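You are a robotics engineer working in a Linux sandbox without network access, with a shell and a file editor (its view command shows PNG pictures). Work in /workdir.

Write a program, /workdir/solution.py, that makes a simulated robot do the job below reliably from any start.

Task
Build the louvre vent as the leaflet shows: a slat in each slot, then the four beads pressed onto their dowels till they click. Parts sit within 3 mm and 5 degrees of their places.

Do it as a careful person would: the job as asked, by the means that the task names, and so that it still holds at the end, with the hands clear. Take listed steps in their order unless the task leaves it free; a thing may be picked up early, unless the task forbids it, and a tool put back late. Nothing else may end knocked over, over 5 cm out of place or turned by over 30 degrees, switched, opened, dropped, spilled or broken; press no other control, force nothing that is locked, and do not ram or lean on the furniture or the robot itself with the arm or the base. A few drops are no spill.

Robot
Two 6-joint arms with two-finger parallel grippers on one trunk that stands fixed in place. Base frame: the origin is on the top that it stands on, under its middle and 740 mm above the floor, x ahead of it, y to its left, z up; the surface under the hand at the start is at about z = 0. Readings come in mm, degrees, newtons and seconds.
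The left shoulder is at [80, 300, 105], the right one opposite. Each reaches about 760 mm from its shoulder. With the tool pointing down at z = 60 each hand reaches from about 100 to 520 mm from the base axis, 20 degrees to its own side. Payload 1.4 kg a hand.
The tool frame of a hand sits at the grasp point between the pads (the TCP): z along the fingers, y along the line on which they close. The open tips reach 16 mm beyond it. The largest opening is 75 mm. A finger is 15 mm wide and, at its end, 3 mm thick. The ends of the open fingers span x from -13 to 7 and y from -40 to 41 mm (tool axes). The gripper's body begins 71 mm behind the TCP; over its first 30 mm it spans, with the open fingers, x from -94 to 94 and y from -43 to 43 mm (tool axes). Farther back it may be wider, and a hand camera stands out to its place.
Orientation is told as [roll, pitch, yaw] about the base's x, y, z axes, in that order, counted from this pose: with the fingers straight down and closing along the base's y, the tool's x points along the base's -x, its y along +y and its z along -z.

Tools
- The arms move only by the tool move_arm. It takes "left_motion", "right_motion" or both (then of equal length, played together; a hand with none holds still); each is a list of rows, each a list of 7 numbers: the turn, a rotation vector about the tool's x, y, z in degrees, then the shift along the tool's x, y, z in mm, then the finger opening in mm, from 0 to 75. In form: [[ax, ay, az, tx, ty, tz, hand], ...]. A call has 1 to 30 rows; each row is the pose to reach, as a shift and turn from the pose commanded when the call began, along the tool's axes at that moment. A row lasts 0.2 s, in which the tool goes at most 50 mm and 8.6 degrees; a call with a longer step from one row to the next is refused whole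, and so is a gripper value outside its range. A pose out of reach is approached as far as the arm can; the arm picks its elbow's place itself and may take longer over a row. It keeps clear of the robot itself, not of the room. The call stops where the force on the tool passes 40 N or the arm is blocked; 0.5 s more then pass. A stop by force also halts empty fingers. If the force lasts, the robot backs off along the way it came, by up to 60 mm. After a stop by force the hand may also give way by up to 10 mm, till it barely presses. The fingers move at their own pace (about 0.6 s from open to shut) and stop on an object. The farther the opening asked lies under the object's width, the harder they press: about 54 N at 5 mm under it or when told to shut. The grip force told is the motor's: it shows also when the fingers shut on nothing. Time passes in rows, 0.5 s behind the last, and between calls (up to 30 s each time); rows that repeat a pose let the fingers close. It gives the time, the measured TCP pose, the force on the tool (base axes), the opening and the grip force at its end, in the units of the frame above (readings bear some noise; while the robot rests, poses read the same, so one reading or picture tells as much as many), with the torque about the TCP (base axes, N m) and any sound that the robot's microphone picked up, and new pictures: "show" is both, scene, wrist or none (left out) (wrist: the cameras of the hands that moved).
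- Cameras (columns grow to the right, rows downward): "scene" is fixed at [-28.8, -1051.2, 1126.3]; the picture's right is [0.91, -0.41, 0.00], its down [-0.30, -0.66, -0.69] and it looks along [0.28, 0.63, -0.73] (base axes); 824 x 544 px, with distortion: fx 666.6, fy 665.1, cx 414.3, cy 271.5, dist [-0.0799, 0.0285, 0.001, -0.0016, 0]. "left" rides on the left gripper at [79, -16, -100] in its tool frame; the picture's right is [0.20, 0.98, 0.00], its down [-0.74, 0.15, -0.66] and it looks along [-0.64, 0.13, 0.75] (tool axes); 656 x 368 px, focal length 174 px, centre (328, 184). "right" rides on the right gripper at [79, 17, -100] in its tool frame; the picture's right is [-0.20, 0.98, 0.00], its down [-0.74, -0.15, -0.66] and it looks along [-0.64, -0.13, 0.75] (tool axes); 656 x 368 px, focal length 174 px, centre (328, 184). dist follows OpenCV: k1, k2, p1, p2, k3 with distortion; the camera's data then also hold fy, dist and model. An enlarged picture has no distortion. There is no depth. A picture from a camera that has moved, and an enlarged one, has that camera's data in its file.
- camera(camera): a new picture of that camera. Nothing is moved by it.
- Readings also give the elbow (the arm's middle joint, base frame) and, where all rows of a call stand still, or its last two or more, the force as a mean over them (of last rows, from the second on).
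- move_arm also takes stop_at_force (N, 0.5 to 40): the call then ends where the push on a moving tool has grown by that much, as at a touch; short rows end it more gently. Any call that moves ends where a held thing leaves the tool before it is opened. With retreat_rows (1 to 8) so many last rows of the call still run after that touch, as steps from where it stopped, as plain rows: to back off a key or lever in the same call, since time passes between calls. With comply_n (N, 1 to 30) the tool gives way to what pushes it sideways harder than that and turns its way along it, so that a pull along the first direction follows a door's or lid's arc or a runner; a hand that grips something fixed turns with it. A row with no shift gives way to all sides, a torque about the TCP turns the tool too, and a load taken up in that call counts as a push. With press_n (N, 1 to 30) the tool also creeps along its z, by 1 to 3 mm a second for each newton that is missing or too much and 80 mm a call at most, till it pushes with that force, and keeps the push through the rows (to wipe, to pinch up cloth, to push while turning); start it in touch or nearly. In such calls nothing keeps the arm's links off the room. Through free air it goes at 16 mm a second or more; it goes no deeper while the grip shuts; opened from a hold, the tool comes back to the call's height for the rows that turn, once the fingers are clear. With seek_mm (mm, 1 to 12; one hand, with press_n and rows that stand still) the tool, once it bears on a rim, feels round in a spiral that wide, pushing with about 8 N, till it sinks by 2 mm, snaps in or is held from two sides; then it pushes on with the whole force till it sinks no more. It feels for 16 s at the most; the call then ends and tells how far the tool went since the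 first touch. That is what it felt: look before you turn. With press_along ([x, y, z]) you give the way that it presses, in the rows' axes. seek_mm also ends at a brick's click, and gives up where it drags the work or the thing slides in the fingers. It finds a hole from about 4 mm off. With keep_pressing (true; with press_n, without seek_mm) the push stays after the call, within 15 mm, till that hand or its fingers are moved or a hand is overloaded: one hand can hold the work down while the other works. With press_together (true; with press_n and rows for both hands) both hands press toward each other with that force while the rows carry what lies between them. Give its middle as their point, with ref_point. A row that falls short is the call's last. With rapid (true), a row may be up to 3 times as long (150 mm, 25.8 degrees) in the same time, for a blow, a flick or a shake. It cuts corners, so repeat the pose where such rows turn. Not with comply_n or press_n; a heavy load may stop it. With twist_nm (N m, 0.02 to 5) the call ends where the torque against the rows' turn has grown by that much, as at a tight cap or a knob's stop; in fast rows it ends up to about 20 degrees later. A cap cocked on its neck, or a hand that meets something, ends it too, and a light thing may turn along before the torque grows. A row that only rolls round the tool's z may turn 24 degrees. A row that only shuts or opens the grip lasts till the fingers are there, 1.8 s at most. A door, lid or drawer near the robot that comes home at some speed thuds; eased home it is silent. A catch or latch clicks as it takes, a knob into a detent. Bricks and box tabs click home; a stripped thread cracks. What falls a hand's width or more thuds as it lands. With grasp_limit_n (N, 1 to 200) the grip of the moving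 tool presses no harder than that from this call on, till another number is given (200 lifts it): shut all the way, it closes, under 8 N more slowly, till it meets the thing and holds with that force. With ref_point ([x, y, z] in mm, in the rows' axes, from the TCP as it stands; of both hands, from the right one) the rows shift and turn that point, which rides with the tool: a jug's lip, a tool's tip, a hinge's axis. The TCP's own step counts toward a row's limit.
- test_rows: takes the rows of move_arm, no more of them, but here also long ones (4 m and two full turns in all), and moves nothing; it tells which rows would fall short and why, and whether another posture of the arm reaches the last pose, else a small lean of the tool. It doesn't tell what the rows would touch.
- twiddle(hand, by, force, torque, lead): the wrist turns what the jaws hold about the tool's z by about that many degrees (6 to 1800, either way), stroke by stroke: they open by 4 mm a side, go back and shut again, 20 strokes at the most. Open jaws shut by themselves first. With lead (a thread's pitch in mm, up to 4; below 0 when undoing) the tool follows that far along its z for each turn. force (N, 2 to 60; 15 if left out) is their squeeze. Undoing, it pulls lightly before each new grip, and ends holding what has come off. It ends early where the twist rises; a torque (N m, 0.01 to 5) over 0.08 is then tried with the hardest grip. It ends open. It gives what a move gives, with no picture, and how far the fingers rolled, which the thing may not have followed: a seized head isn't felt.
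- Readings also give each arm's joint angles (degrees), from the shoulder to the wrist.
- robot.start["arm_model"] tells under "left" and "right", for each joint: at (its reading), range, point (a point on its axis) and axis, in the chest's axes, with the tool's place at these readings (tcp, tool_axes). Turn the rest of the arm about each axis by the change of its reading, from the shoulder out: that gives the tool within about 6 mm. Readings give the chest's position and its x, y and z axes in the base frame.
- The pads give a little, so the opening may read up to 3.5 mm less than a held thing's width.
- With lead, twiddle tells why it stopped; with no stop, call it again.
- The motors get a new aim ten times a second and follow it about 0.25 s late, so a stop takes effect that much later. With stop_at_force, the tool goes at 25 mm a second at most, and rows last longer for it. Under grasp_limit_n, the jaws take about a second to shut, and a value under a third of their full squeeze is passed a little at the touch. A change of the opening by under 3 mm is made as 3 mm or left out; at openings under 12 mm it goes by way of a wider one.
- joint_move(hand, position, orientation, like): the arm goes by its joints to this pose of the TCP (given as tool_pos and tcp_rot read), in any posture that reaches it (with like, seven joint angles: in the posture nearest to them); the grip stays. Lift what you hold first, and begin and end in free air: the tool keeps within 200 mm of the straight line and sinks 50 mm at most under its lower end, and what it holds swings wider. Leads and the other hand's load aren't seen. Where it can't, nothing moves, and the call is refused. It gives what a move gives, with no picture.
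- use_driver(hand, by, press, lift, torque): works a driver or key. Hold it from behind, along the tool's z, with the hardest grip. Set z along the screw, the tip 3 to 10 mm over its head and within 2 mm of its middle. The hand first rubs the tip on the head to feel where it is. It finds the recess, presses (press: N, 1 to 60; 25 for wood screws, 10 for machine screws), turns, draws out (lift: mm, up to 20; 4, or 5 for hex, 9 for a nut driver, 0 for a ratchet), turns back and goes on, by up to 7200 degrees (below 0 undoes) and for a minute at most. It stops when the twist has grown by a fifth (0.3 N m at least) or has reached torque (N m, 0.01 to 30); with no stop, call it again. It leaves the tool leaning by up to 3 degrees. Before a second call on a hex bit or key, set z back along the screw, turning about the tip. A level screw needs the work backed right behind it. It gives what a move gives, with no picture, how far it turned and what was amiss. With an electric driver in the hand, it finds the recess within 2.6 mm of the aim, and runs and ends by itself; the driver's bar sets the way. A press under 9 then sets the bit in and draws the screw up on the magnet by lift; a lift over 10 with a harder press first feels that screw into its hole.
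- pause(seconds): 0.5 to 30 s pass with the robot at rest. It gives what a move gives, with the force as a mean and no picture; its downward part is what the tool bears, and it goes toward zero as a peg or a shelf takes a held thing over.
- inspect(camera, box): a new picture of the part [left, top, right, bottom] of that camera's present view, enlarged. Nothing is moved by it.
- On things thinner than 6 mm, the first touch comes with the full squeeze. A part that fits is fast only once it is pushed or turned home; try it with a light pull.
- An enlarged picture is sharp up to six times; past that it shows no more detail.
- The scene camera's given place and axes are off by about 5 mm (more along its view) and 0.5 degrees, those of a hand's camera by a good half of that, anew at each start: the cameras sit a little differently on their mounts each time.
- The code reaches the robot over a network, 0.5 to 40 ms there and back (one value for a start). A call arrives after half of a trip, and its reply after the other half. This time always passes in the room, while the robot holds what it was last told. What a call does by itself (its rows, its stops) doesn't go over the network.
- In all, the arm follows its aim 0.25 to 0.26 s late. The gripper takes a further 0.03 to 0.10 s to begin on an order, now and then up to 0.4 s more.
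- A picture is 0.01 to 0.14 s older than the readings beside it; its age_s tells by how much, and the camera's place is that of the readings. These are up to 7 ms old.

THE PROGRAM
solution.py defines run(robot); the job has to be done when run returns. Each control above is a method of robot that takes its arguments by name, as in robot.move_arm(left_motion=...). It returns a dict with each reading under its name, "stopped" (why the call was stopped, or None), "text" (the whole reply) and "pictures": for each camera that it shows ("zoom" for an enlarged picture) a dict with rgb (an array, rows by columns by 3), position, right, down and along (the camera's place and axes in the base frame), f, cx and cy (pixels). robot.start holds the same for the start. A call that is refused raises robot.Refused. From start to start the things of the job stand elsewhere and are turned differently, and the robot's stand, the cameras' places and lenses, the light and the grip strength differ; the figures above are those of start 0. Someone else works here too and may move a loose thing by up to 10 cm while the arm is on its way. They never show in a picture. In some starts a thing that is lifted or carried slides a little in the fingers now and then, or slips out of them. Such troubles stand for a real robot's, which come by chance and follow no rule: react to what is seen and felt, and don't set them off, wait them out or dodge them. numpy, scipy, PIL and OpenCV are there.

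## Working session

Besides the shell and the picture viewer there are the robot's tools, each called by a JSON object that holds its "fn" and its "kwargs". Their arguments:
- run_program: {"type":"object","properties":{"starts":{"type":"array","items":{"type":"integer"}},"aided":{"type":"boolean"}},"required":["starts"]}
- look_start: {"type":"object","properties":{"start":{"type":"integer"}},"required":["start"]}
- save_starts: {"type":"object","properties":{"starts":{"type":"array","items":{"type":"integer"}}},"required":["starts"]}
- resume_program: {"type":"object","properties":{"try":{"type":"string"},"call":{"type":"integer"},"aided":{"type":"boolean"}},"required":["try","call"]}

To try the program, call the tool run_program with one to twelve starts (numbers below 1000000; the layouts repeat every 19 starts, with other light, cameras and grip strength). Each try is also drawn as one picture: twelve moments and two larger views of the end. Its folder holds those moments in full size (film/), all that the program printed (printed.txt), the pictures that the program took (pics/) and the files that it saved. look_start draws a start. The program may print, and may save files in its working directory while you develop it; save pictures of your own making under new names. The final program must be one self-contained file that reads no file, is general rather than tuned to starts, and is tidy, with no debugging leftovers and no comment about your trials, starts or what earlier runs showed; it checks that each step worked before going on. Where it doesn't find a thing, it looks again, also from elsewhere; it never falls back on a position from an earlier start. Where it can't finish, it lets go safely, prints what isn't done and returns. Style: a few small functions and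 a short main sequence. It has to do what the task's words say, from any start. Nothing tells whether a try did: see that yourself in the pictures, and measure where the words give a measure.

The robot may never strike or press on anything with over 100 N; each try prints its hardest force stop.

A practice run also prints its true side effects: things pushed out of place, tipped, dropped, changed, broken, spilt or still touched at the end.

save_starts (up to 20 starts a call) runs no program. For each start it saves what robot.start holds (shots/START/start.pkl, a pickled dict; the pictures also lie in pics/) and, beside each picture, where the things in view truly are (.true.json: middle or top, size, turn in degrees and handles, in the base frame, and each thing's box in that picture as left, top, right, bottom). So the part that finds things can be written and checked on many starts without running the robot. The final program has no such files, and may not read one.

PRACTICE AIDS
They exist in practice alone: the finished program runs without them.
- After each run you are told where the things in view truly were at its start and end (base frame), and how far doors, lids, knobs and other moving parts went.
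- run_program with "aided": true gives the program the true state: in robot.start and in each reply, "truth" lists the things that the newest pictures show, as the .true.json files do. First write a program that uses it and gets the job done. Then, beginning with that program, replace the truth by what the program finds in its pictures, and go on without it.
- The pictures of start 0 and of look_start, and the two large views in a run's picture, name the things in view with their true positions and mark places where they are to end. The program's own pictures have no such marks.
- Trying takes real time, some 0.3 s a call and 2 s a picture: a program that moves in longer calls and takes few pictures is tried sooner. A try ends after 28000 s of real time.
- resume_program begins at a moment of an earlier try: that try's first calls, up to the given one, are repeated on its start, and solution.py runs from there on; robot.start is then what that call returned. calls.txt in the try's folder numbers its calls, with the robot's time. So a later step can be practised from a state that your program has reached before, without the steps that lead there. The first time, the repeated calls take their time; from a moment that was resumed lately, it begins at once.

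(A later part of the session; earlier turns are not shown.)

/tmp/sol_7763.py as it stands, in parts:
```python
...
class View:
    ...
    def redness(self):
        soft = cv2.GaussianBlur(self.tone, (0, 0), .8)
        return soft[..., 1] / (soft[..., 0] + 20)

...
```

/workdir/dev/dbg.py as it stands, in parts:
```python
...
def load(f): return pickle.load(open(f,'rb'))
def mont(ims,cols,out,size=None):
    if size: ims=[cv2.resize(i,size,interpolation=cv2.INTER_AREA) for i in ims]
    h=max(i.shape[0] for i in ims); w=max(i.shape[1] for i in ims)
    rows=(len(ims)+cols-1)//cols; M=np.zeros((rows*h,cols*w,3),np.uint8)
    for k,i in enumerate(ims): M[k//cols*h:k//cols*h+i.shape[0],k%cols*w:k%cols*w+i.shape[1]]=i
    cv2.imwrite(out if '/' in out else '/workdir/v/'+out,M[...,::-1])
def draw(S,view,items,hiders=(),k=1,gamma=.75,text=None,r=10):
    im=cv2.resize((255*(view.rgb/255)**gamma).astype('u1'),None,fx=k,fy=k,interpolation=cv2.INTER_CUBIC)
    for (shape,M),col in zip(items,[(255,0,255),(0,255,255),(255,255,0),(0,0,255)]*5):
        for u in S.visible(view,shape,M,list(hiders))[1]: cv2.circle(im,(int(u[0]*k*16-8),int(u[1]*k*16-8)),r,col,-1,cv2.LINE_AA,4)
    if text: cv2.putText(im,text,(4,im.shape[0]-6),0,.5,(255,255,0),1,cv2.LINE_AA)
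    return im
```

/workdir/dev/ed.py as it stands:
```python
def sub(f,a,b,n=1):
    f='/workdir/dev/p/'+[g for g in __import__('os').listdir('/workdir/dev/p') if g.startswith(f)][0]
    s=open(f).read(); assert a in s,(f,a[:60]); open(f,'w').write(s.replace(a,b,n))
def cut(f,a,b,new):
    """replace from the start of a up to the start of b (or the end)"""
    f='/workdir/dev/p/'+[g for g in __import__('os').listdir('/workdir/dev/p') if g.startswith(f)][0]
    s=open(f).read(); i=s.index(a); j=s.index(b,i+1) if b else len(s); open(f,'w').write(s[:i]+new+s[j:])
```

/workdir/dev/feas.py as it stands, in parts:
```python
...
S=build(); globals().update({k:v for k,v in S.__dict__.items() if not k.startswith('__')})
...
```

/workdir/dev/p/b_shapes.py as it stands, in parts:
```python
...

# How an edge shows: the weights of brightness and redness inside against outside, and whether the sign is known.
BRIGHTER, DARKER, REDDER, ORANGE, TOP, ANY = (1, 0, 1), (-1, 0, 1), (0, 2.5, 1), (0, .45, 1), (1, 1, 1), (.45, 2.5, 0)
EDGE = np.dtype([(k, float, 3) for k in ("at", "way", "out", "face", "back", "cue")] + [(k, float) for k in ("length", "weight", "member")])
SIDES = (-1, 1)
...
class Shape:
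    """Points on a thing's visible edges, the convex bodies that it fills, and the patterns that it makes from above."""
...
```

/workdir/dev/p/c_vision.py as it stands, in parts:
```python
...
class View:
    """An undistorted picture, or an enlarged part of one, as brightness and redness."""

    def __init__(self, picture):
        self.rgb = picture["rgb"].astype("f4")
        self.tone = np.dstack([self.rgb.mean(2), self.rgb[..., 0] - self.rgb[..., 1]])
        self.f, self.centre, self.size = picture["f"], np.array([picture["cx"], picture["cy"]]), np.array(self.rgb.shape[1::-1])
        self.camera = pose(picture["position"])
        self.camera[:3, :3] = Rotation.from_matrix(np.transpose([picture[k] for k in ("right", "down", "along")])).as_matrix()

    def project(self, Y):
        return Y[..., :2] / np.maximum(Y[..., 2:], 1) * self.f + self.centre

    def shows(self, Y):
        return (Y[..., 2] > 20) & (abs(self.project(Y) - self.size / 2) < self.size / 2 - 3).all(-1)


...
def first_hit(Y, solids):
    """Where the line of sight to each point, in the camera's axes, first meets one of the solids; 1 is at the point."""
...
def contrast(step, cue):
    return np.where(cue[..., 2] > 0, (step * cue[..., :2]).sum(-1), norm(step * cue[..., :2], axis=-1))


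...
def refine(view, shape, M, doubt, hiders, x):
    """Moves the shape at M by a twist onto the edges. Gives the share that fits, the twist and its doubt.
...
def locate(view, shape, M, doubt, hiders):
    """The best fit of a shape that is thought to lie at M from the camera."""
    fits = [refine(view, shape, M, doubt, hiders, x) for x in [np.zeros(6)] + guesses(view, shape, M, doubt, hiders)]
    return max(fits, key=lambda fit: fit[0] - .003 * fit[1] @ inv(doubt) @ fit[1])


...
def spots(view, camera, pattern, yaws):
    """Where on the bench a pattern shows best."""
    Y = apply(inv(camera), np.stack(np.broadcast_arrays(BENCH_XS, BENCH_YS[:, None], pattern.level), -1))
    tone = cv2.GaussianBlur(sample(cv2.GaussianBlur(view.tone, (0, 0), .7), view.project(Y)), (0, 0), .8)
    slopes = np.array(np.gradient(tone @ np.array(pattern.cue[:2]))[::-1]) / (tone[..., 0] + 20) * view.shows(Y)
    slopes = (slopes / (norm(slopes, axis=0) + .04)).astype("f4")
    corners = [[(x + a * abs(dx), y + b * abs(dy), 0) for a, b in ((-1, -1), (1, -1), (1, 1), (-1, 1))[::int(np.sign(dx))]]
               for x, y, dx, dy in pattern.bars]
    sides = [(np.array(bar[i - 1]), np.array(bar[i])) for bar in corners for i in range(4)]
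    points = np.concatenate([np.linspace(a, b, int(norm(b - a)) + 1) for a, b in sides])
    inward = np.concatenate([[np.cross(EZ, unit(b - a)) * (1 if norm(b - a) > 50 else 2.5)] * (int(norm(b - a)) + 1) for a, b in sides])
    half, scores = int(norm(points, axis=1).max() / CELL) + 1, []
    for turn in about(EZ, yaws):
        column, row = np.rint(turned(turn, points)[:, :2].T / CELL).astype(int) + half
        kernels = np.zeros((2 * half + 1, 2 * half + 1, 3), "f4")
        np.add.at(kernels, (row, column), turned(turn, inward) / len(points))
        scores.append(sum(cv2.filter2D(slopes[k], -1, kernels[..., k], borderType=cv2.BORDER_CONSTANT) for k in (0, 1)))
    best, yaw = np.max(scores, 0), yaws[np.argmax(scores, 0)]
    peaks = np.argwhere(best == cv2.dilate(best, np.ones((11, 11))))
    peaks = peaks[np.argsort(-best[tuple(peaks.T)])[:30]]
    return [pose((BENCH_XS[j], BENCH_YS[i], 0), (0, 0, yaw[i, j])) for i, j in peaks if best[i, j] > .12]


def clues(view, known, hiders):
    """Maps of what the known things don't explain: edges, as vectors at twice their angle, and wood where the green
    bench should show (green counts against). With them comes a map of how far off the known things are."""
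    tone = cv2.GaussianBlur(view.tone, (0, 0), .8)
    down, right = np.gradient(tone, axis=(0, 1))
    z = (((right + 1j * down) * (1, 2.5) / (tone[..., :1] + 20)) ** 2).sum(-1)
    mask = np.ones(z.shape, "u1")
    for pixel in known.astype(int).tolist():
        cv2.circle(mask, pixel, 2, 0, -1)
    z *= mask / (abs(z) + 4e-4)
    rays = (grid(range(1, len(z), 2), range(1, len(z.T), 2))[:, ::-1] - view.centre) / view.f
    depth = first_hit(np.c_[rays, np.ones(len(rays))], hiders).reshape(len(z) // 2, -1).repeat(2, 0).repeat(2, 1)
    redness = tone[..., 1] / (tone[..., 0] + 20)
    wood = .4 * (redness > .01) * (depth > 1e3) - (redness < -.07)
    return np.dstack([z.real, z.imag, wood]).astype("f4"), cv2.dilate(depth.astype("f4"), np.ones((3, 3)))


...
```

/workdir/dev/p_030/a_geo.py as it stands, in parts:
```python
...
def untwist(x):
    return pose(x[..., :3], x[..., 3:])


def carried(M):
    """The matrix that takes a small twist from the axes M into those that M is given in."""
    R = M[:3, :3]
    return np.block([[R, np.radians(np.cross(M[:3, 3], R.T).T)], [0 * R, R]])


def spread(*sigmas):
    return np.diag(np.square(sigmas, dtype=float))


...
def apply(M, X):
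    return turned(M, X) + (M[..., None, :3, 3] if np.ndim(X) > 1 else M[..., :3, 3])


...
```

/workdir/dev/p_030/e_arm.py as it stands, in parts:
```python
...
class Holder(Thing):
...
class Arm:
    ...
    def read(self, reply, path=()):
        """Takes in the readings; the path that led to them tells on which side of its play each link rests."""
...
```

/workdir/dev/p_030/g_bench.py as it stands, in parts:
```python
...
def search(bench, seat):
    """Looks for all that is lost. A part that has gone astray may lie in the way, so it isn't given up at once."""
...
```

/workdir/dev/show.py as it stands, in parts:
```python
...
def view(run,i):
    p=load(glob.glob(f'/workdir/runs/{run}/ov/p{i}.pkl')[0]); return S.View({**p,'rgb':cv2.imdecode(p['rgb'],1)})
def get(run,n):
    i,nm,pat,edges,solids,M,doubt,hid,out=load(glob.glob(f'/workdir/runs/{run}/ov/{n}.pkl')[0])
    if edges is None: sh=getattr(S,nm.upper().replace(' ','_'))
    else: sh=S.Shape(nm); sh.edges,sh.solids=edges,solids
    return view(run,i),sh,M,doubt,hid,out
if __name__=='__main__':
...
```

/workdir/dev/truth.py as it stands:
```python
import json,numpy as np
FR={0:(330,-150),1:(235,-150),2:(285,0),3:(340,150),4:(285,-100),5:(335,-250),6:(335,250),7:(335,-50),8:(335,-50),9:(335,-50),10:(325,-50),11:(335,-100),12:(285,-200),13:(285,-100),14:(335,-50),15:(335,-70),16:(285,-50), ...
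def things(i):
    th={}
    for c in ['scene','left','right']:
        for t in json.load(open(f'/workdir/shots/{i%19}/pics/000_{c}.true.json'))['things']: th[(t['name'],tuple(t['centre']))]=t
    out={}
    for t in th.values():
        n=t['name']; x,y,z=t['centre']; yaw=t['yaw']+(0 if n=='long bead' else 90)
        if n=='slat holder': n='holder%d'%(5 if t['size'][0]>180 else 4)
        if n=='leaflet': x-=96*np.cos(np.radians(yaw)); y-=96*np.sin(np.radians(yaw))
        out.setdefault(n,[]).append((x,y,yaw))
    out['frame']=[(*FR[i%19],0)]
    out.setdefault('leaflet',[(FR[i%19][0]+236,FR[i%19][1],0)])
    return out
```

```bash
cd /workdir/dev; python3 - <<'E'
s=open('show.py').read()
s=s.replace("    else: sh=S.Shape(nm); sh.edges,sh.solids=edges,solids\n","""    else:
        if 'member' not in edges.dtype.names:
            e=np.zeros(len(edges),S.EDGE)
            for k in edges.dtype.names: e[k]=edges[k]
            if nm=='holder': e['member']=np.where(e['cue'][:,2]==0,np.round((e['at'][:,1]+126)/21),0)
            edges=e
        sh=S.Shape(nm); sh.edges,sh.solids=edges,solids
""")
open('show.py','w').write(s)
E
cat > t33.py <<'E'
"""Scores of true and false survey candidates."""
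from feas import *
cv2.setNumThreads(1)
@functools.lru_cache(4)
def pic(run,i):
    p=load(f'/workdir/runs/{run}/ov/p{i}.pkl'); v=View({**p,'rgb':cv2.imdecode(p['rgb'],1)})
    if G: v.tone[...,1]*=(float(os.environ.get('B',120))/(cv2.GaussianBlur(v.tone[...,0],(0,0),.1)+20))**G
    return v
G=float(os.environ.get('G',0))
C=load('/tmp/s1.pkl')+load('/tmp/s2.pkl'); names=sys.argv[2].split(','); out=[]
SH=dict(h5=Holder(5).shape,h4=Holder(4).shape,long=LONG_BEAD,short=SHORT_BEAD)
for run,k,name,cam,M,rest,hiders,j,d in C:
    if name not in names: continue
    v=pic(run,k); own=carried(inv(rest)); doubt=own@spread(3,3,2.6,.4,.4,1.5)@own.T
    s,x,_=locate(v,SH[name],inv(cam)@M@rest,doubt,hiders)
    M2=M@untwist(inv(own)@x*(1,1,0,0,0,1))@rest; Y=apply(inv(cam)@M2,SH[name].edges['at'])
    out.append((run,k,name,j,d,s,v.shows(Y).mean()*min(1,1.6*(first_hit(Y,hiders)>1).mean()),v.size[0]>700,M2))
pickle.dump(out,open(sys.argv[1],'wb'))
E
cat > t34.py <<'E'
from dbg import *
for f in sys.argv[1:]:
    O=load(f); print(f)
    for name in sorted({o[2] for o in O}):
        for scene in (1,0):
            best={}
            for o in O:
                if o[2]==name and o[7]==scene and o[4]<15 and o[6]>.9: best[o[0],o[1],o[3]]=max(best.get((o[0],o[1],o[3]),0),o[5]*o[6])
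            F=np.sort([o[5]*o[6] for o in O if o[2]==name and o[7]==scene and o[4]>30])[::-1]
            print(' ',name,'scene' if scene else 'hand ',len(best),'true',np.quantile(list(best.values()),[0,.05,.1,.25,.5,.9]),'false',len(F),F[[0,1,2,4,8,16]])
E
(time python3 t33.py /tmp/o_g0.pkl long,short) 2>&1 | tail -4 &
(time G=1 python3 t33.py /tmp/o_g1.pkl long,short) 2>&1 | tail -4; wait; python3 t34.py /tmp/o_g0.pkl /tmp/o_g1.pkl
```

```text
real	2m35.643s
user	2m29.001s
sys	0m5.578s

real	2m35.957s
user	2m29.351s
sys	0m5.156s
/tmp/o_g0.pkl
  long scene 39 true [0.36 0.51 0.52 0.75 0.88 0.91] false 79 [0.61 0.58 0.58 0.53 0.48 0.45]
  long hand  159 true [0.1  0.45 0.53 0.59 0.71 0.9 ] false 465 [0.87 0.86 0.75 0.72 0.67 0.61]
  short scene 40 true [0.51 0.73 0.76 0.82 0.85 0.88] false 61 [0.77 0.41 0.4  0.38 0.32 0.21]
  short hand  156 true [0.01 0.14 0.34 0.57 0.77 0.89] false 494 [0.79 0.78 0.78 0.42 0.4  0.37]
/tmp/o_g1.pkl
  long scene 39 true [0.31 0.46 0.53 0.79 0.88 0.91] false 79 [0.77 0.63 0.6  0.57 0.48 0.45]
  long hand  158 true [0.05 0.6  0.68 0.75 0.84 0.91] false 465 [0.93 0.91 0.77 0.72 0.67 0.64]
  short scene 40 true [0.49 0.59 0.68 0.81 0.84 0.89] false 61 [0.75 0.39 0.39 0.37 0.33 0.21]
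  short hand  157 true [0.03 0.17 0.4  0.62 0.77 0.88] false 494 [0.88 0.81 0.75 0.58 0.47 0.41]
```

```bash
cd /workdir/dev; cat > /tmp/e.py <<'E'
from feas import *
C=[c for c in load('/tmp/s1.pkl')+load('/tmp/s2.pkl') if c[2] in('long','short')]
O0=load('/tmp/o_g0.pkl'); O1=load('/tmp/o_g1.pkl')
def pic(run,i):
    p=load(f'/workdir/runs/{run}/ov/p{i}.pkl'); return View({**p,'rgb':cv2.imdecode(p['rgb'],1)})
best={}
for n,o in enumerate(O1):
    if o[4]<15 and o[6]>.9: 
        k=o[0],o[1],o[3]
        if k not in best or o[5]>O1[best[k]][5]: best[k]=n
sel=sorted(best.values(),key=lambda n:O1[n][5])
rng=np.random.default_rng(0)
low=[n for n in sel if O1[n][5]<.65 and not O1[n][7]]
print(len(low))
fal=[n for n,o in enumerate(O1) if o[4]>30 and o[5]*o[6]>.74]
ims=[]
for n in list(rng.permutation(low)[:16])+fal[:8]:
    run,k,name,cam,M,rest,hid,j,d=C[n]; v=pic(run,k); sh=dict(long=LONG_BEAD,short=SHORT_BEAD)[name]
    own=carried(inv(rest)); doubt=own@spread(3,3,2.6,.4,.4,1.5)@own.T
    s,x,_=locate(v,sh,inv(cam)@M@rest,doubt,hid); MM=inv(cam)@M@rest@untwist(x)
    px=v.project(apply(MM,sh.edges['at'])); c=(px.min(0)+px.max(0))/2; h=max((px.max(0)-px.min(0)).max()/2+10,40); K=140/h
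    im=draw(S,v,[(sh,MM)],hid,k=K,r=8); im=cv2.getRectSubPix(im,(280,280),tuple(c*K))
    cv2.putText(im,f'{run[9:]} p{k} {name} {O0[n][5]:.2f} {O1[n][5]:.2f} d{d:.0f}',(4,14),0,.45,(255,255,0),1,cv2.LINE_AA); ims.append(im)
mont(ims,6,'a.png')
E
PYTHONPATH=.:$PYTHONPATH python3 /tmp/e.py
```

```text
59
```

View /workdir/v/a.png

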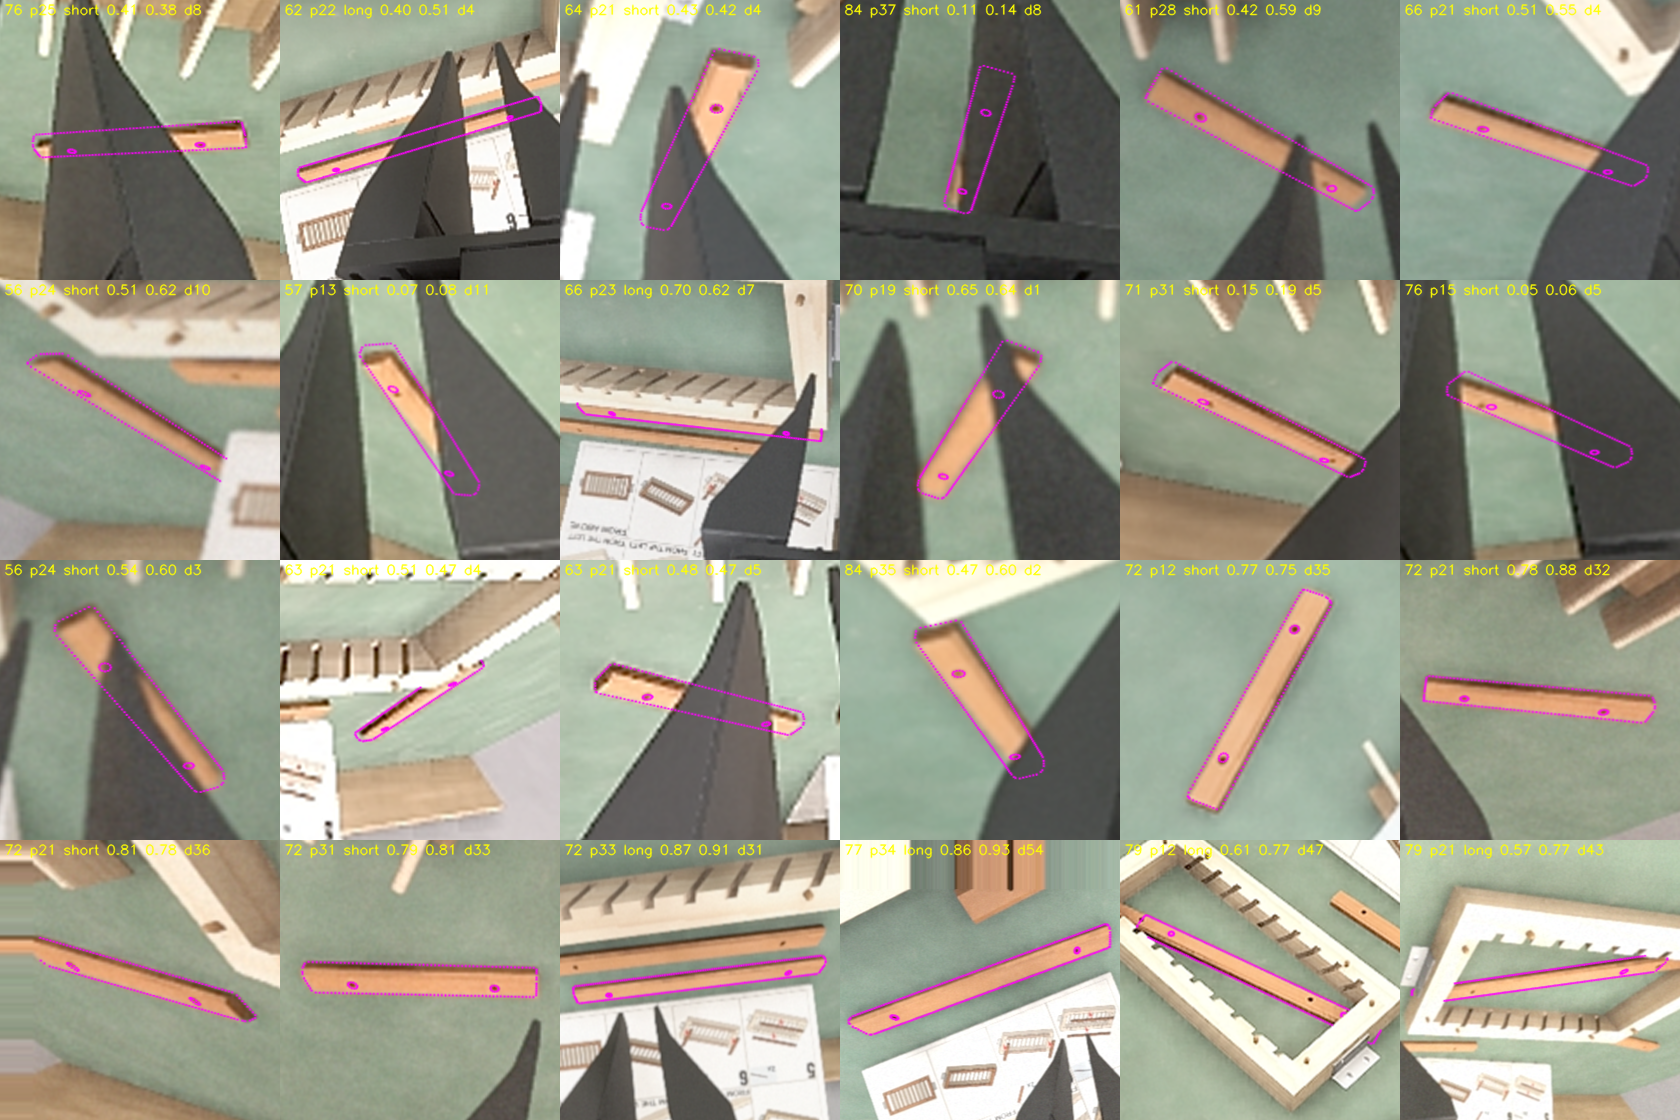

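```bash
cd /workdir/dev; (python3 t33.py /tmp/o_h.pkl h5,h4; python3 t34.py /tmp/o_h.pkl) & G=.5 python3 t33.py /tmp/o_g5.pkl long,short; wait; python3 t34.py /tmp/o_g5.pkl; cat > /tmp/e.py <<'E'
from dbg import *
O0=load('/tmp/o_g0.pkl'); O1=load('/tmp/o_g1.pkl'); O5=load('/tmp/o_g5.pkl')
for a,b,c in zip(O0,O5,O1):
    if a[0]=='030_start75' and max(a[5],c[5])*a[6]>.45: print(a[1],a[2],a[3],round(a[4]),'scene' if a[7] else '', *np.round([a[5],b[5],c[5],a[6]],2))
print('scene')
for a,b,c in zip(O0,O5,O1):
    if a[7] and a[4]<15 and min(a[5],c[5])<.8: print(a[0],a[1],a[2],a[3],round(a[4]), *np.round([a[5],b[5],c[5],a[6]],2))
E
PYTHONPATH=.:$PYTHONPATH python3 /tmp/e.py
```

```text
/tmp/o_h.pkl
  h4 scene 20 true [0.2  0.2  0.31 0.45 0.67 0.89] false 194 [0.62 0.55 0.47 0.47 0.39 0.27]
  h4 hand  33 true [0.06 0.7  0.87 0.91 0.94 0.96] false 1275 [0.95 0.9  0.9  0.85 0.46 0.35]
  h5 scene 22 true [0.3  0.47 0.51 0.6  0.8  0.94] false 186 [0.8  0.76 0.71 0.61 0.48 0.37]
  h5 hand  28 true [0.38 0.85 0.86 0.93 0.95 0.97] false 1303 [0.88 0.88 0.85 0.7  0.59 0.44]
/tmp/o_g5.pkl
  long scene 39 true [0.37 0.51 0.73 0.88 0.9  0.91] false 79 [0.74 0.66 0.59 0.57 0.49 0.46]
  long hand  158 true [0.28 0.58 0.66 0.77 0.84 0.92] false 465 [0.93 0.92 0.75 0.74 0.67 0.64]
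  short scene 40 true [0.51 0.71 0.78 0.83 0.85 0.89] false 61 [0.75 0.41 0.39 0.39 0.3  0.21]
  short hand  157 true [0.03 0.19 0.39 0.61 0.79 0.9 ] false 494 [0.89 0.83 0.81 0.56 0.45 0.4 ]
12 long 2 1 scene 0.51 0.93 0.92 1.0
12 long 3 1 scene 0.52 0.92 0.92 1.0
12 long 0 999 scene 0.2 0.66 0.63 1.0
12 long 2 120 scene 0.25 0.49 0.47 1.0
12 short 5 1 scene 0.82 0.84 0.86 1.0
12 short 4 4 scene 0.8 0.86 0.86 1.0
13 long 2 4  0.63 0.84 0.87 1.0
13 long 3 2  0.59 0.9 0.89 1.0
13 long 2 111  0.29 0.42 0.47 1.0
15 long 0 999  0.51 0.53 0.53 1.0
15 long 2 2  0.71 0.75 0.8 0.61
15 long 0 999  0.46 0.45 0.45 1.0
15 long 3 1  0.66 0.81 0.81 0.59
15 short 5 5  0.83 0.8 0.77 1.0
19 long 2 5  0.79 0.78 0.77 1.0
19 long 3 1  0.48 0.73 0.75 1.0
19 long 0 999  0.57 0.57 0.57 0.92
19 short 5 2  0.88 0.91 0.87 1.0
21 long 2 1  0.58 0.91 0.91 1.0
21 long 3 2  0.63 0.91 0.91 1.0
21 short 5 2  0.67 0.81 0.82 1.0
25 long 2 4  0.58 0.78 0.79 1.0
25 long 3 13  0.1 0.64 0.64 1.0
25 long 3 52  0.12 0.35 0.59 1.0
25 long 2 126  0.37 0.47 0.48 1.0
27 long 2 2  0.69 0.93 0.93 0.72
27 long 3 3  0.87 0.92 0.91 0.76
27 long 0 999  0.6 0.62 0.09 1.0
27 short 5 2  0.79 0.86 0.87 1.0
29 long 3 2  0.78 0.86 0.85 0.69
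29 long 0 999  0.61 0.61 0.62 1.0
29 short 4 3  0.82 0.81 0.79 1.0
31 long 0 999  0.36 0.55 0.59 1.0
31 short 4 1  0.64 0.81 0.86 1.0
scene
026_start58 12 short 5 4 0.76 0.78 0.76 1.0
026_start60 16 long 3 14 0.36 0.37 0.31 1.0
026_start60 16 short 4 1 0.8 0.82 0.82 1.0
026_start60 16 short 5 5 0.74 0.72 0.72 1.0
026_start62 13 long 2 1 0.8 0.88 0.87 1.0
026_start63 16 long 2 4 0.77 0.78 0.75 1.0
026_start63 16 long 3 2 0.8 0.73 0.53 1.0
026_start63 16 short 5 9 0.83 0.78 0.57 1.0
026_start64 12 long 3 0 0.88 0.89 0.79 1.0
026_start64 12 short 5 4 0.76 0.83 0.84 1.0
026_start64 12 short 4 1 0.86 0.86 0.69 1.0
026_start65 21 long 2 2 0.75 0.88 0.84 1.0
026_start66 12 long 2 4 0.71 0.91 0.89 1.0
026_start70 12 long 3 1 0.89 0.89 0.76 1.0
030_start61 12 long 2 1 0.62 0.91 0.86 1.0
030_start68 12 long 2 2 0.91 0.91 0.74 1.0
030_start68 12 long 3 2 0.9 0.9 0.78 1.0
030_start68 12 short 5 2 0.85 0.85 0.59 1.0
030_start69 12 short 4 3 0.51 0.51 0.49 1.0
030_start71 12 long 2 1 0.62 0.92 0.91 1.0
030_start71 12 short 5 0 0.78 0.88 0.89 1.0
030_start73 12 long 3 1 0.81 0.88 0.68 1.0
030_start75 12 long 2 1 0.51 0.93 0.92 1.0
030_start75 12 long 3 1 0.52 0.92 0.92 1.0
030_start75 12 short 4 4 0.8 0.86 0.86 1.0
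030_start77 15 long 3 7 0.51 0.51 0.47 1.0
030_start77 15 short 5 5 0.81 0.83 0.7 1.0
030_start79 12 long 3 6 0.76 0.89 0.88 1.0
030_start84 22 long 2 2 0.73 0.73 0.52 1.0
030_start84 22 long 3 2 0.5 0.47 0.41 1.0
030_start84 22 short 4 1 0.84 0.83 0.77 1.0
030_start84 22 short 5 7 0.6 0.62 0.62 1.0
```

```bash
cd /workdir/dev; cat > t35.py <<'E'
"""Logged fits with the plain and the shading-reduced redness."""
import os; os.environ['OMP_NUM_THREADS']='1'
from show import *
import re,collections,copy
cv2.setNumThreads(1)
R=collections.defaultdict(list); rng=np.random.default_rng(0)
for run in sys.argv[2:]:
    L=open(f'/workdir/runs/{run}/log.txt').read()
    items=collections.defaultdict(list)
    for m in re.finditer(r'L(\d+) p(\d+) (see|see_load) ([a-z ]+) (\d\.\d+)',L):
        if float(m[5])>.6: items[m[3],m[4]].append(m[1])
    for key,ns in items.items():
        for n in rng.permutation(ns)[:8]:
            v,sh,M,doubt,hid,(s0,x0,_)=get(run,n)
            a=S.refine(v,sh,M,doubt,hid,x0)
            v.tone[...,1]*=np.sqrt(120/(v.tone[...,0]+20))
            b=S.refine(v,sh,M,doubt,hid,x0)
            R[key].append((a[0],b[0],*(b[1]-a[1])))
pickle.dump(dict(R),open(sys.argv[1],'wb'))
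E
A=$(cd ../runs; ls -d 026_*); B=$(cd ../runs; ls -d 030_*); python3 t35.py /tmp/a.pkl $A & python3 t35.py /tmp/b.pkl $B; wait; cat > /tmp/e.py <<'E'
from dbg import *
A,B=load('/tmp/a.pkl'),load('/tmp/b.pkl')
for k in sorted(A):
    a=np.array(A[k]+B.get(k,[])); print(k,len(a),'old',np.quantile(a[:,0],[.02,.1,.5]),'new',np.quantile(a[:,1],[.02,.1,.5]),'\n      rms',np.sqrt((a[:,2:]**2).mean(0)),'q95',np.quantile(abs(a[:,2:]),.95,axis=0))
E
PYTHONPATH=.:$PYTHONPATH python3 /tmp/e.py
```

```text
('see', 'frame') 192 old [0.64 0.75 0.9 ] new [0.65 0.7  0.89] 
      rms [0.07 0.06 0.12 0.02 0.02 0.02] q95 [0.13 0.12 0.16 0.03 0.04 0.03]
('see', 'holder') 192 old [0.18 0.89 0.94] new [0.07 0.9  0.94] 
      rms [0.05 0.08 0.22 0.05 0.05 0.03] q95 [0.07 0.15 0.33 0.1  0.11 0.06]
('see', 'long bead') 172 old [0.65 0.75 0.9 ] new [0.43 0.65 0.9 ] 
      rms [0.32 0.14 0.53 0.28 0.1  0.05] q95 [0.54 0.25 1.02 0.66 0.21 0.1 ]
('see', 'short bead') 174 old [0.66 0.73 0.87] new [0.61 0.74 0.88] 
      rms [0.19 0.16 0.72 0.24 0.28 0.06] q95 [0.48 0.27 1.71 0.49 0.6  0.14]
('see', 'slat') 185 old [0.73 0.81 0.87] new [0.71 0.8  0.87] 
      rms [0.06 0.12 0.19 0.38 0.09 0.06] q95 [0.12 0.14 0.31 0.51 0.19 0.08]
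('see_load', 'long bead') 176 old [0.21 0.66 0.83] new [0.2  0.65 0.82] 
      rms [0.13 0.08 0.4  0.08 0.33 0.04] q95 [0.26 0.15 1.14 0.15 0.67 0.08]
('see_load', 'short bead') 176 old [0.52 0.62 0.75] new [0.63 0.7  0.82] 
      rms [0.14 0.09 0.25 0.06 0.24 0.05] q95 [0.26 0.17 0.41 0.15 0.32 0.11]
('see_load', 'slat') 186 old [0.63 0.74 0.86] new [0.62 0.75 0.85] 
      rms [0.1  0.03 0.59 0.09 0.36 0.02] q95 [0.1  0.05 0.21 0.16 0.22 0.03]
```

```bash
cd /workdir/dev; cat > /tmp/e.py <<'E'
import os; os.environ['OMP_NUM_THREADS']='1'
from show import *
import re,collections,copy
rng=np.random.default_rng(1); ims=[]; T=collections.defaultdict(list)
for run in sorted(os.listdir('/workdir/runs')):
    if run[:3] not in('026','030'): continue
    ctx=''
    for l in open(f'/workdir/runs/{run}/log.txt'):
        if m:=re.search(r'> (take|hand_over|offer|drive_home)',l): ctx=m[1]
        m=re.search(r'L(\d+) p(\d+) (see) (long bead|short bead) (\d\.\d+)',l)
        if not m or float(m[5])<.55: continue
        v,sh,M,doubt,hid,(s0,x0,_)=get(run,m[1])
        a=S.refine(v,sh,M,doubt,hid,x0)
        v.tone[...,1]*=np.sqrt(120/(v.tone[...,0]+20))
        b=S.refine(v,sh,M,doubt,hid,x0)
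        T[ctx,m[4]].append((a[0],b[0],*(b[1]-a[1]),*a[1]))
        if b[0]<a[0]-.2 and len(ims)<6: ims.append(draw(S,v,[(sh,M@S.untwist(b[1]))],hid,k=1.2,text=f'{run} {m[1]} {ctx} {a[0]:.2f} {b[0]:.2f}',r=7))
for k,a in sorted(T.items()):
    a=np.array(a); print(k,len(a),'old',np.quantile(a[:,0],[0,.02,.1,.5]),'new',np.quantile(a[:,1],[0,.02,.1,.5]),'mean',a[:,2:8].mean(0),'rms',np.sqrt((a[:,2:8]**2).mean(0)),'z',a[:,10].mean().round(2))
mont(ims,2,'a.png')
E
PYTHONPATH=.:$PYTHONPATH python3 /tmp/e.py
```

```text
('drive_home', 'long bead') 89 old [0.56 0.58 0.65 0.84] new [0.35 0.43 0.56 0.84] mean [-0.01 -0.03  0.05 -0.2   0.01  0.  ] rms [0.21 0.12 0.32 0.39 0.11 0.08] z -1.53
('drive_home', 'short bead') 88 old [0.56 0.59 0.67 0.81] new [0.41 0.51 0.67 0.82] mean [-0.12  0.02  0.71  0.08  0.22 -0.03] rms [0.26 0.19 1.   0.33 0.4  0.08] z -1.14
('hand_over', 'long bead') 2 old [0.74 0.74 0.74 0.77] new [0.67 0.67 0.68 0.71] mean [ 0.67  0.49  0.69 -0.05 -0.24  0.01] rms [0.74 0.5  0.72 0.11 0.25 0.02] z -0.88
('take', 'long bead') 106 old [0.21 0.55 0.87 0.93] new [0.19 0.49 0.85 0.92] mean [ 0.11 -0.07  0.52  0.02 -0.02  0.  ] rms [0.36 0.23 0.65 0.1  0.08 0.08] z 0.51
('take', 'short bead') 90 old [0.82 0.85 0.87 0.92] new [0.7  0.8  0.86 0.91] mean [-0.03  0.02  0.16 -0.01  0.02  0.01] rms [0.11 0.11 0.25 0.06 0.06 0.04] z 0.16
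```

View /workdir/v/a.png

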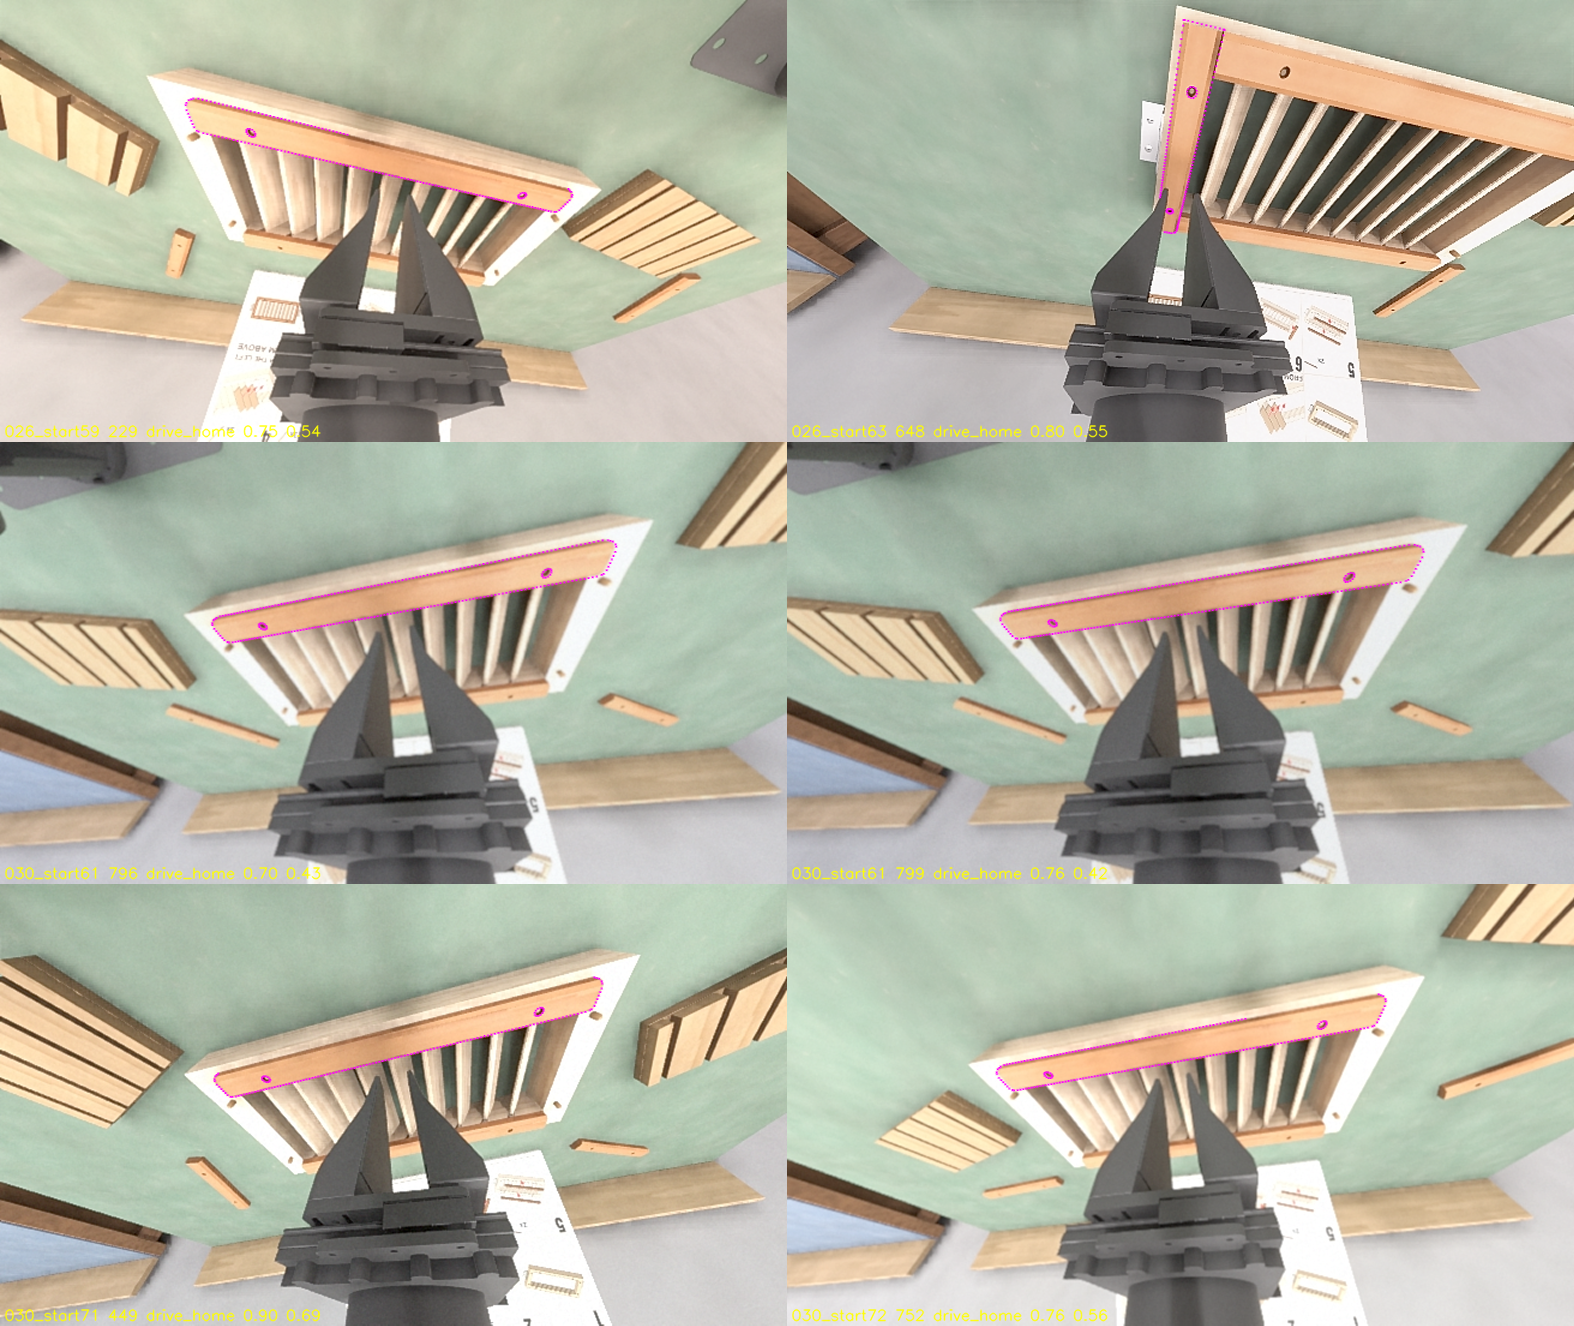

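```bash
cd /workdir/dev; sed -i 's/np.sqrt(120\//np.sqrt(200\//' /tmp/e.py t35.py; (PYTHONPATH=.:$PYTHONPATH python3 /tmp/e.py; A=$(cd ../runs; ls -d 026_*); python3 t35.py /tmp/a.pkl $A;  B=$(cd ../runs; ls -d 030_*); python3 t35.py /tmp/b.pkl $B ) & B=200 G=.5 python3 t33.py /tmp/o_g5b.pkl long,short; wait; python3 t34.py /tmp/o_g5b.pkl;  cat > /tmp/f.py <<'E'
from dbg import *
A,B=load('/tmp/a.pkl'),load('/tmp/b.pkl')
for k in sorted(A):
    a=np.array(A[k]+B.get(k,[])); print(k,len(a),'old',np.quantile(a[:,0],[.02,.1,.5]),'new',np.quantile(a[:,1],[.02,.1,.5]),'\n      rms',np.sqrt((a[:,2:]**2).mean(0)),'q95',np.quantile(abs(a[:,2:]),.95,axis=0))
E
PYTHONPATH=.:$PYTHONPATH python3 /tmp/f.py
```

```text
('drive_home', 'long bead') 89 old [0.56 0.58 0.65 0.84] new [0.47 0.58 0.66 0.85] mean [ 0.01 -0.06 -0.07 -0.2   0.01  0.01] rms [0.21 0.12 0.13 0.39 0.08 0.08] z -1.53
('drive_home', 'short bead') 88 old [0.56 0.59 0.67 0.81] new [0.7  0.72 0.78 0.85] mean [-0.07  0.02  0.67  0.08  0.22 -0.03] rms [0.2  0.19 0.97 0.34 0.42 0.08] z -1.14
('hand_over', 'long bead') 2 old [0.74 0.74 0.74 0.77] new [0.68 0.68 0.69 0.71] mean [ 0.72  0.53  0.76 -0.29 -0.26  0.01] rms [0.8  0.54 0.81 0.32 0.27 0.02] z -0.88
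('take', 'long bead') 106 old [0.21 0.55 0.87 0.93] new [0.19 0.49 0.85 0.92] mean [ 0.11 -0.07  0.53  0.02 -0.02 -0.  ] rms [0.36 0.23 0.65 0.1  0.08 0.08] z 0.51
('take', 'short bead') 90 old [0.82 0.85 0.87 0.92] new [0.7  0.8  0.86 0.91] mean [-0.03  0.02  0.16 -0.01  0.02  0.01] rms [0.11 0.11 0.25 0.06 0.06 0.04] z 0.16
/tmp/o_g5b.pkl
  long scene 39 true [0.41 0.53 0.73 0.88 0.9  0.91] false 79 [0.74 0.66 0.59 0.57 0.5  0.46]
  long hand  158 true [0.33 0.59 0.66 0.77 0.84 0.92] false 465 [0.93 0.92 0.78 0.75 0.71 0.65]
  short scene 40 true [0.53 0.71 0.78 0.83 0.85 0.89] false 61 [0.75 0.51 0.42 0.4  0.38 0.23]
  short hand  157 true [0.04 0.18 0.4  0.62 0.79 0.9 ] false 494 [0.89 0.83 0.81 0.55 0.46 0.41]
('see', 'frame') 192 old [0.64 0.75 0.9 ] new [0.61 0.69 0.86] 
      rms [0.1  0.09 0.17 0.02 0.02 0.02] q95 [0.15 0.18 0.21 0.04 0.05 0.04]
('see', 'holder') 192 old [0.18 0.89 0.94] new [0.19 0.88 0.94] 
      rms [0.05 0.08 0.25 0.05 0.06 0.03] q95 [0.09 0.16 0.41 0.09 0.13 0.07]
('see', 'long bead') 172 old [0.65 0.75 0.9 ] new [0.6  0.71 0.9 ] 
      rms [0.32 0.14 0.5  0.28 0.08 0.04] q95 [0.54 0.24 1.   0.66 0.16 0.09]
('see', 'short bead') 174 old [0.66 0.73 0.87] new [0.73 0.8  0.89] 
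      rms [0.16 0.16 0.71 0.25 0.3  0.06] q95 [0.37 0.28 1.56 0.5  0.59 0.12]
('see', 'slat') 185 old [0.73 0.81 0.87] new [0.68 0.77 0.87] 
      rms [0.07 0.15 0.21 0.54 0.15 0.07] q95 [0.11 0.27 0.36 0.77 0.33 0.1 ]
('see_load', 'long bead') 176 old [0.21 0.66 0.83] new [0.2  0.68 0.82] 
      rms [0.12 0.08 0.4  0.08 0.33 0.04] q95 [0.26 0.15 1.14 0.16 0.67 0.08]
('see_load', 'short bead') 176 old [0.52 0.62 0.75] new [0.65 0.71 0.83] 
      rms [0.14 0.09 0.25 0.06 0.24 0.05] q95 [0.26 0.17 0.42 0.15 0.32 0.12]
('see_load', 'slat') 186 old [0.63 0.74 0.86] new [0.54 0.72 0.85] 
      rms [0.1  0.03 0.62 0.11 0.28 0.03] q95 [0.12 0.07 0.16 0.2  0.27 0.05]
```

```bash
cd /workdir/dev; cat > /tmp/e.py <<'E'
from ed import *
sub('b','''# How an edge shows: the weights of brightness and redness inside against outside, and whether the sign is known.
BRIGHTER, DARKER, REDDER, ORANGE, TOP, ANY = (1, 0, 1), (-1, 0, 1), (0, 2.5, 1), (0, .45, 1), (1, 1, 1), (.45, 2.5, 0)
EDGE = np.dtype([(k, float, 3) for k in ("at", "way", "out", "face", "back", "cue")] + [(k, float) for k in ("length", "weight", "member")])''',
'''# How an edge shows: the weights of a picture's three tones inside against outside, and whether the sign is known.
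BRIGHTER, DARKER, TOP = (1, 0, 0, 1), (-1, 0, 0, 1), (1, 1, 0, 1)
REDDER, ORANGE, ANY = (0, 2.5, 0, 1), (0, 0, .45, 1), (.45, 2.5, 0, 0)
EDGE = np.dtype([(k, float, 3) for k in ("at", "way", "out", "face", "back")] + [("cue", float, 4)]
                + [(k, float) for k in ("length", "weight", "member")])''')
sub('c','''    """An undistorted picture, or an enlarged part of one, as brightness and redness."""''','''    """An undistorted picture, or an enlarged part of one, as brightness, redness, and redness evened out over light and shade."""''')
sub('c','''        self.tone = np.dstack([self.rgb.mean(2), self.rgb[..., 0] - self.rgb[..., 1]])''','''        bright, red = self.rgb.mean(2), self.rgb[..., 0] - self.rgb[..., 1]
        self.tone = np.dstack([bright, red, red * np.sqrt(200 / (bright + 20))])''')
sub('c','''np.where(cue[..., 2] > 0, (step * cue[..., :2]).sum(-1), norm(step * cue[..., :2], axis=-1))''','''np.where(cue[..., 3] > 0, (step * cue[..., :3]).sum(-1), norm(step * cue[..., :3], axis=-1))''')
sub('c','''np.array(pattern.cue[:2])''','''np.array(pattern.cue[:3])''')
sub('c','''    tone = cv2.GaussianBlur(view.tone, (0, 0), .8)
    down''','''    tone = cv2.GaussianBlur(view.tone, (0, 0), .8)[..., :2]
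    down''')
s=open('show.py').read()
s=s.replace("for k in edges.dtype.names: e[k]=edges[k]","for k in edges.dtype.names: e[k]=edges[k] if k!='cue' else np.where(edges[k][:,1:2]==.45,S.ORANGE,np.insert(edges[k],2,0,1))").replace("e['cue'][:,2]==0","e['cue'][:,3]==0")
open('show.py','w').write(s)
E
PYTHONPATH=.:$PYTHONPATH python3 /tmp/e.py; cat > /tmp/f.py <<'E'
from feas import *
C=[c for c in load('/tmp/s1.pkl')+load('/tmp/s2.pkl') if c[2] in('h5','h4')]
O=load('/tmp/o_h.pkl')
def pic(run,i):
    p=load(f'/workdir/runs/{run}/ov/p{i}.pkl'); return View({**p,'rgb':cv2.imdecode(p['rgb'],1)})
best={}
for n,o in enumerate(O):
    if o[4]<15 and o[6]>.9: 
        k=o[0],o[1],o[3]
        if k not in best or o[5]>O[best[k]][5]: best[k]=n
low=sorted(best.values(),key=lambda n:O[n][5])[:12]
fal=sorted([n for n,o in enumerate(O) if o[4]>30],key=lambda n:-O[n][5]*O[n][6])[:12]
ims=[]
for n in low+fal:
    run,k,name,cam,M,rest,hid,j,d=C[n]; v=pic(run,k); sh=Holder(int(name[1])).shape
    own=carried(inv(rest)); doubt=own@spread(3,3,2.6,.4,.4,1.5)@own.T
    s,x,_=locate(v,sh,inv(cam)@M@rest,doubt,hid); MM=inv(cam)@M@rest@untwist(x)
    px=v.project(apply(MM,sh.edges['at'])); c=(px.min(0)+px.max(0))/2; h=max((px.max(0)-px.min(0)).max()/2+10,40); K=140/h
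    im=draw(S,v,[(sh,MM)],hid,k=K,r=6); im=cv2.getRectSubPix(im,(280,280),tuple(c*K))
    cv2.putText(im,f'{run[9:]} p{k} {name} {O[n][5]:.2f} {O[n][6]:.2f} d{d:.0f}',(4,14),0,.45,(255,255,0),1,cv2.LINE_AA); ims.append(im)
mont(ims,6,'a.png')
E
PYTHONPATH=.:$PYTHONPATH python3 /tmp/f.py
```

```text
(no output)
```

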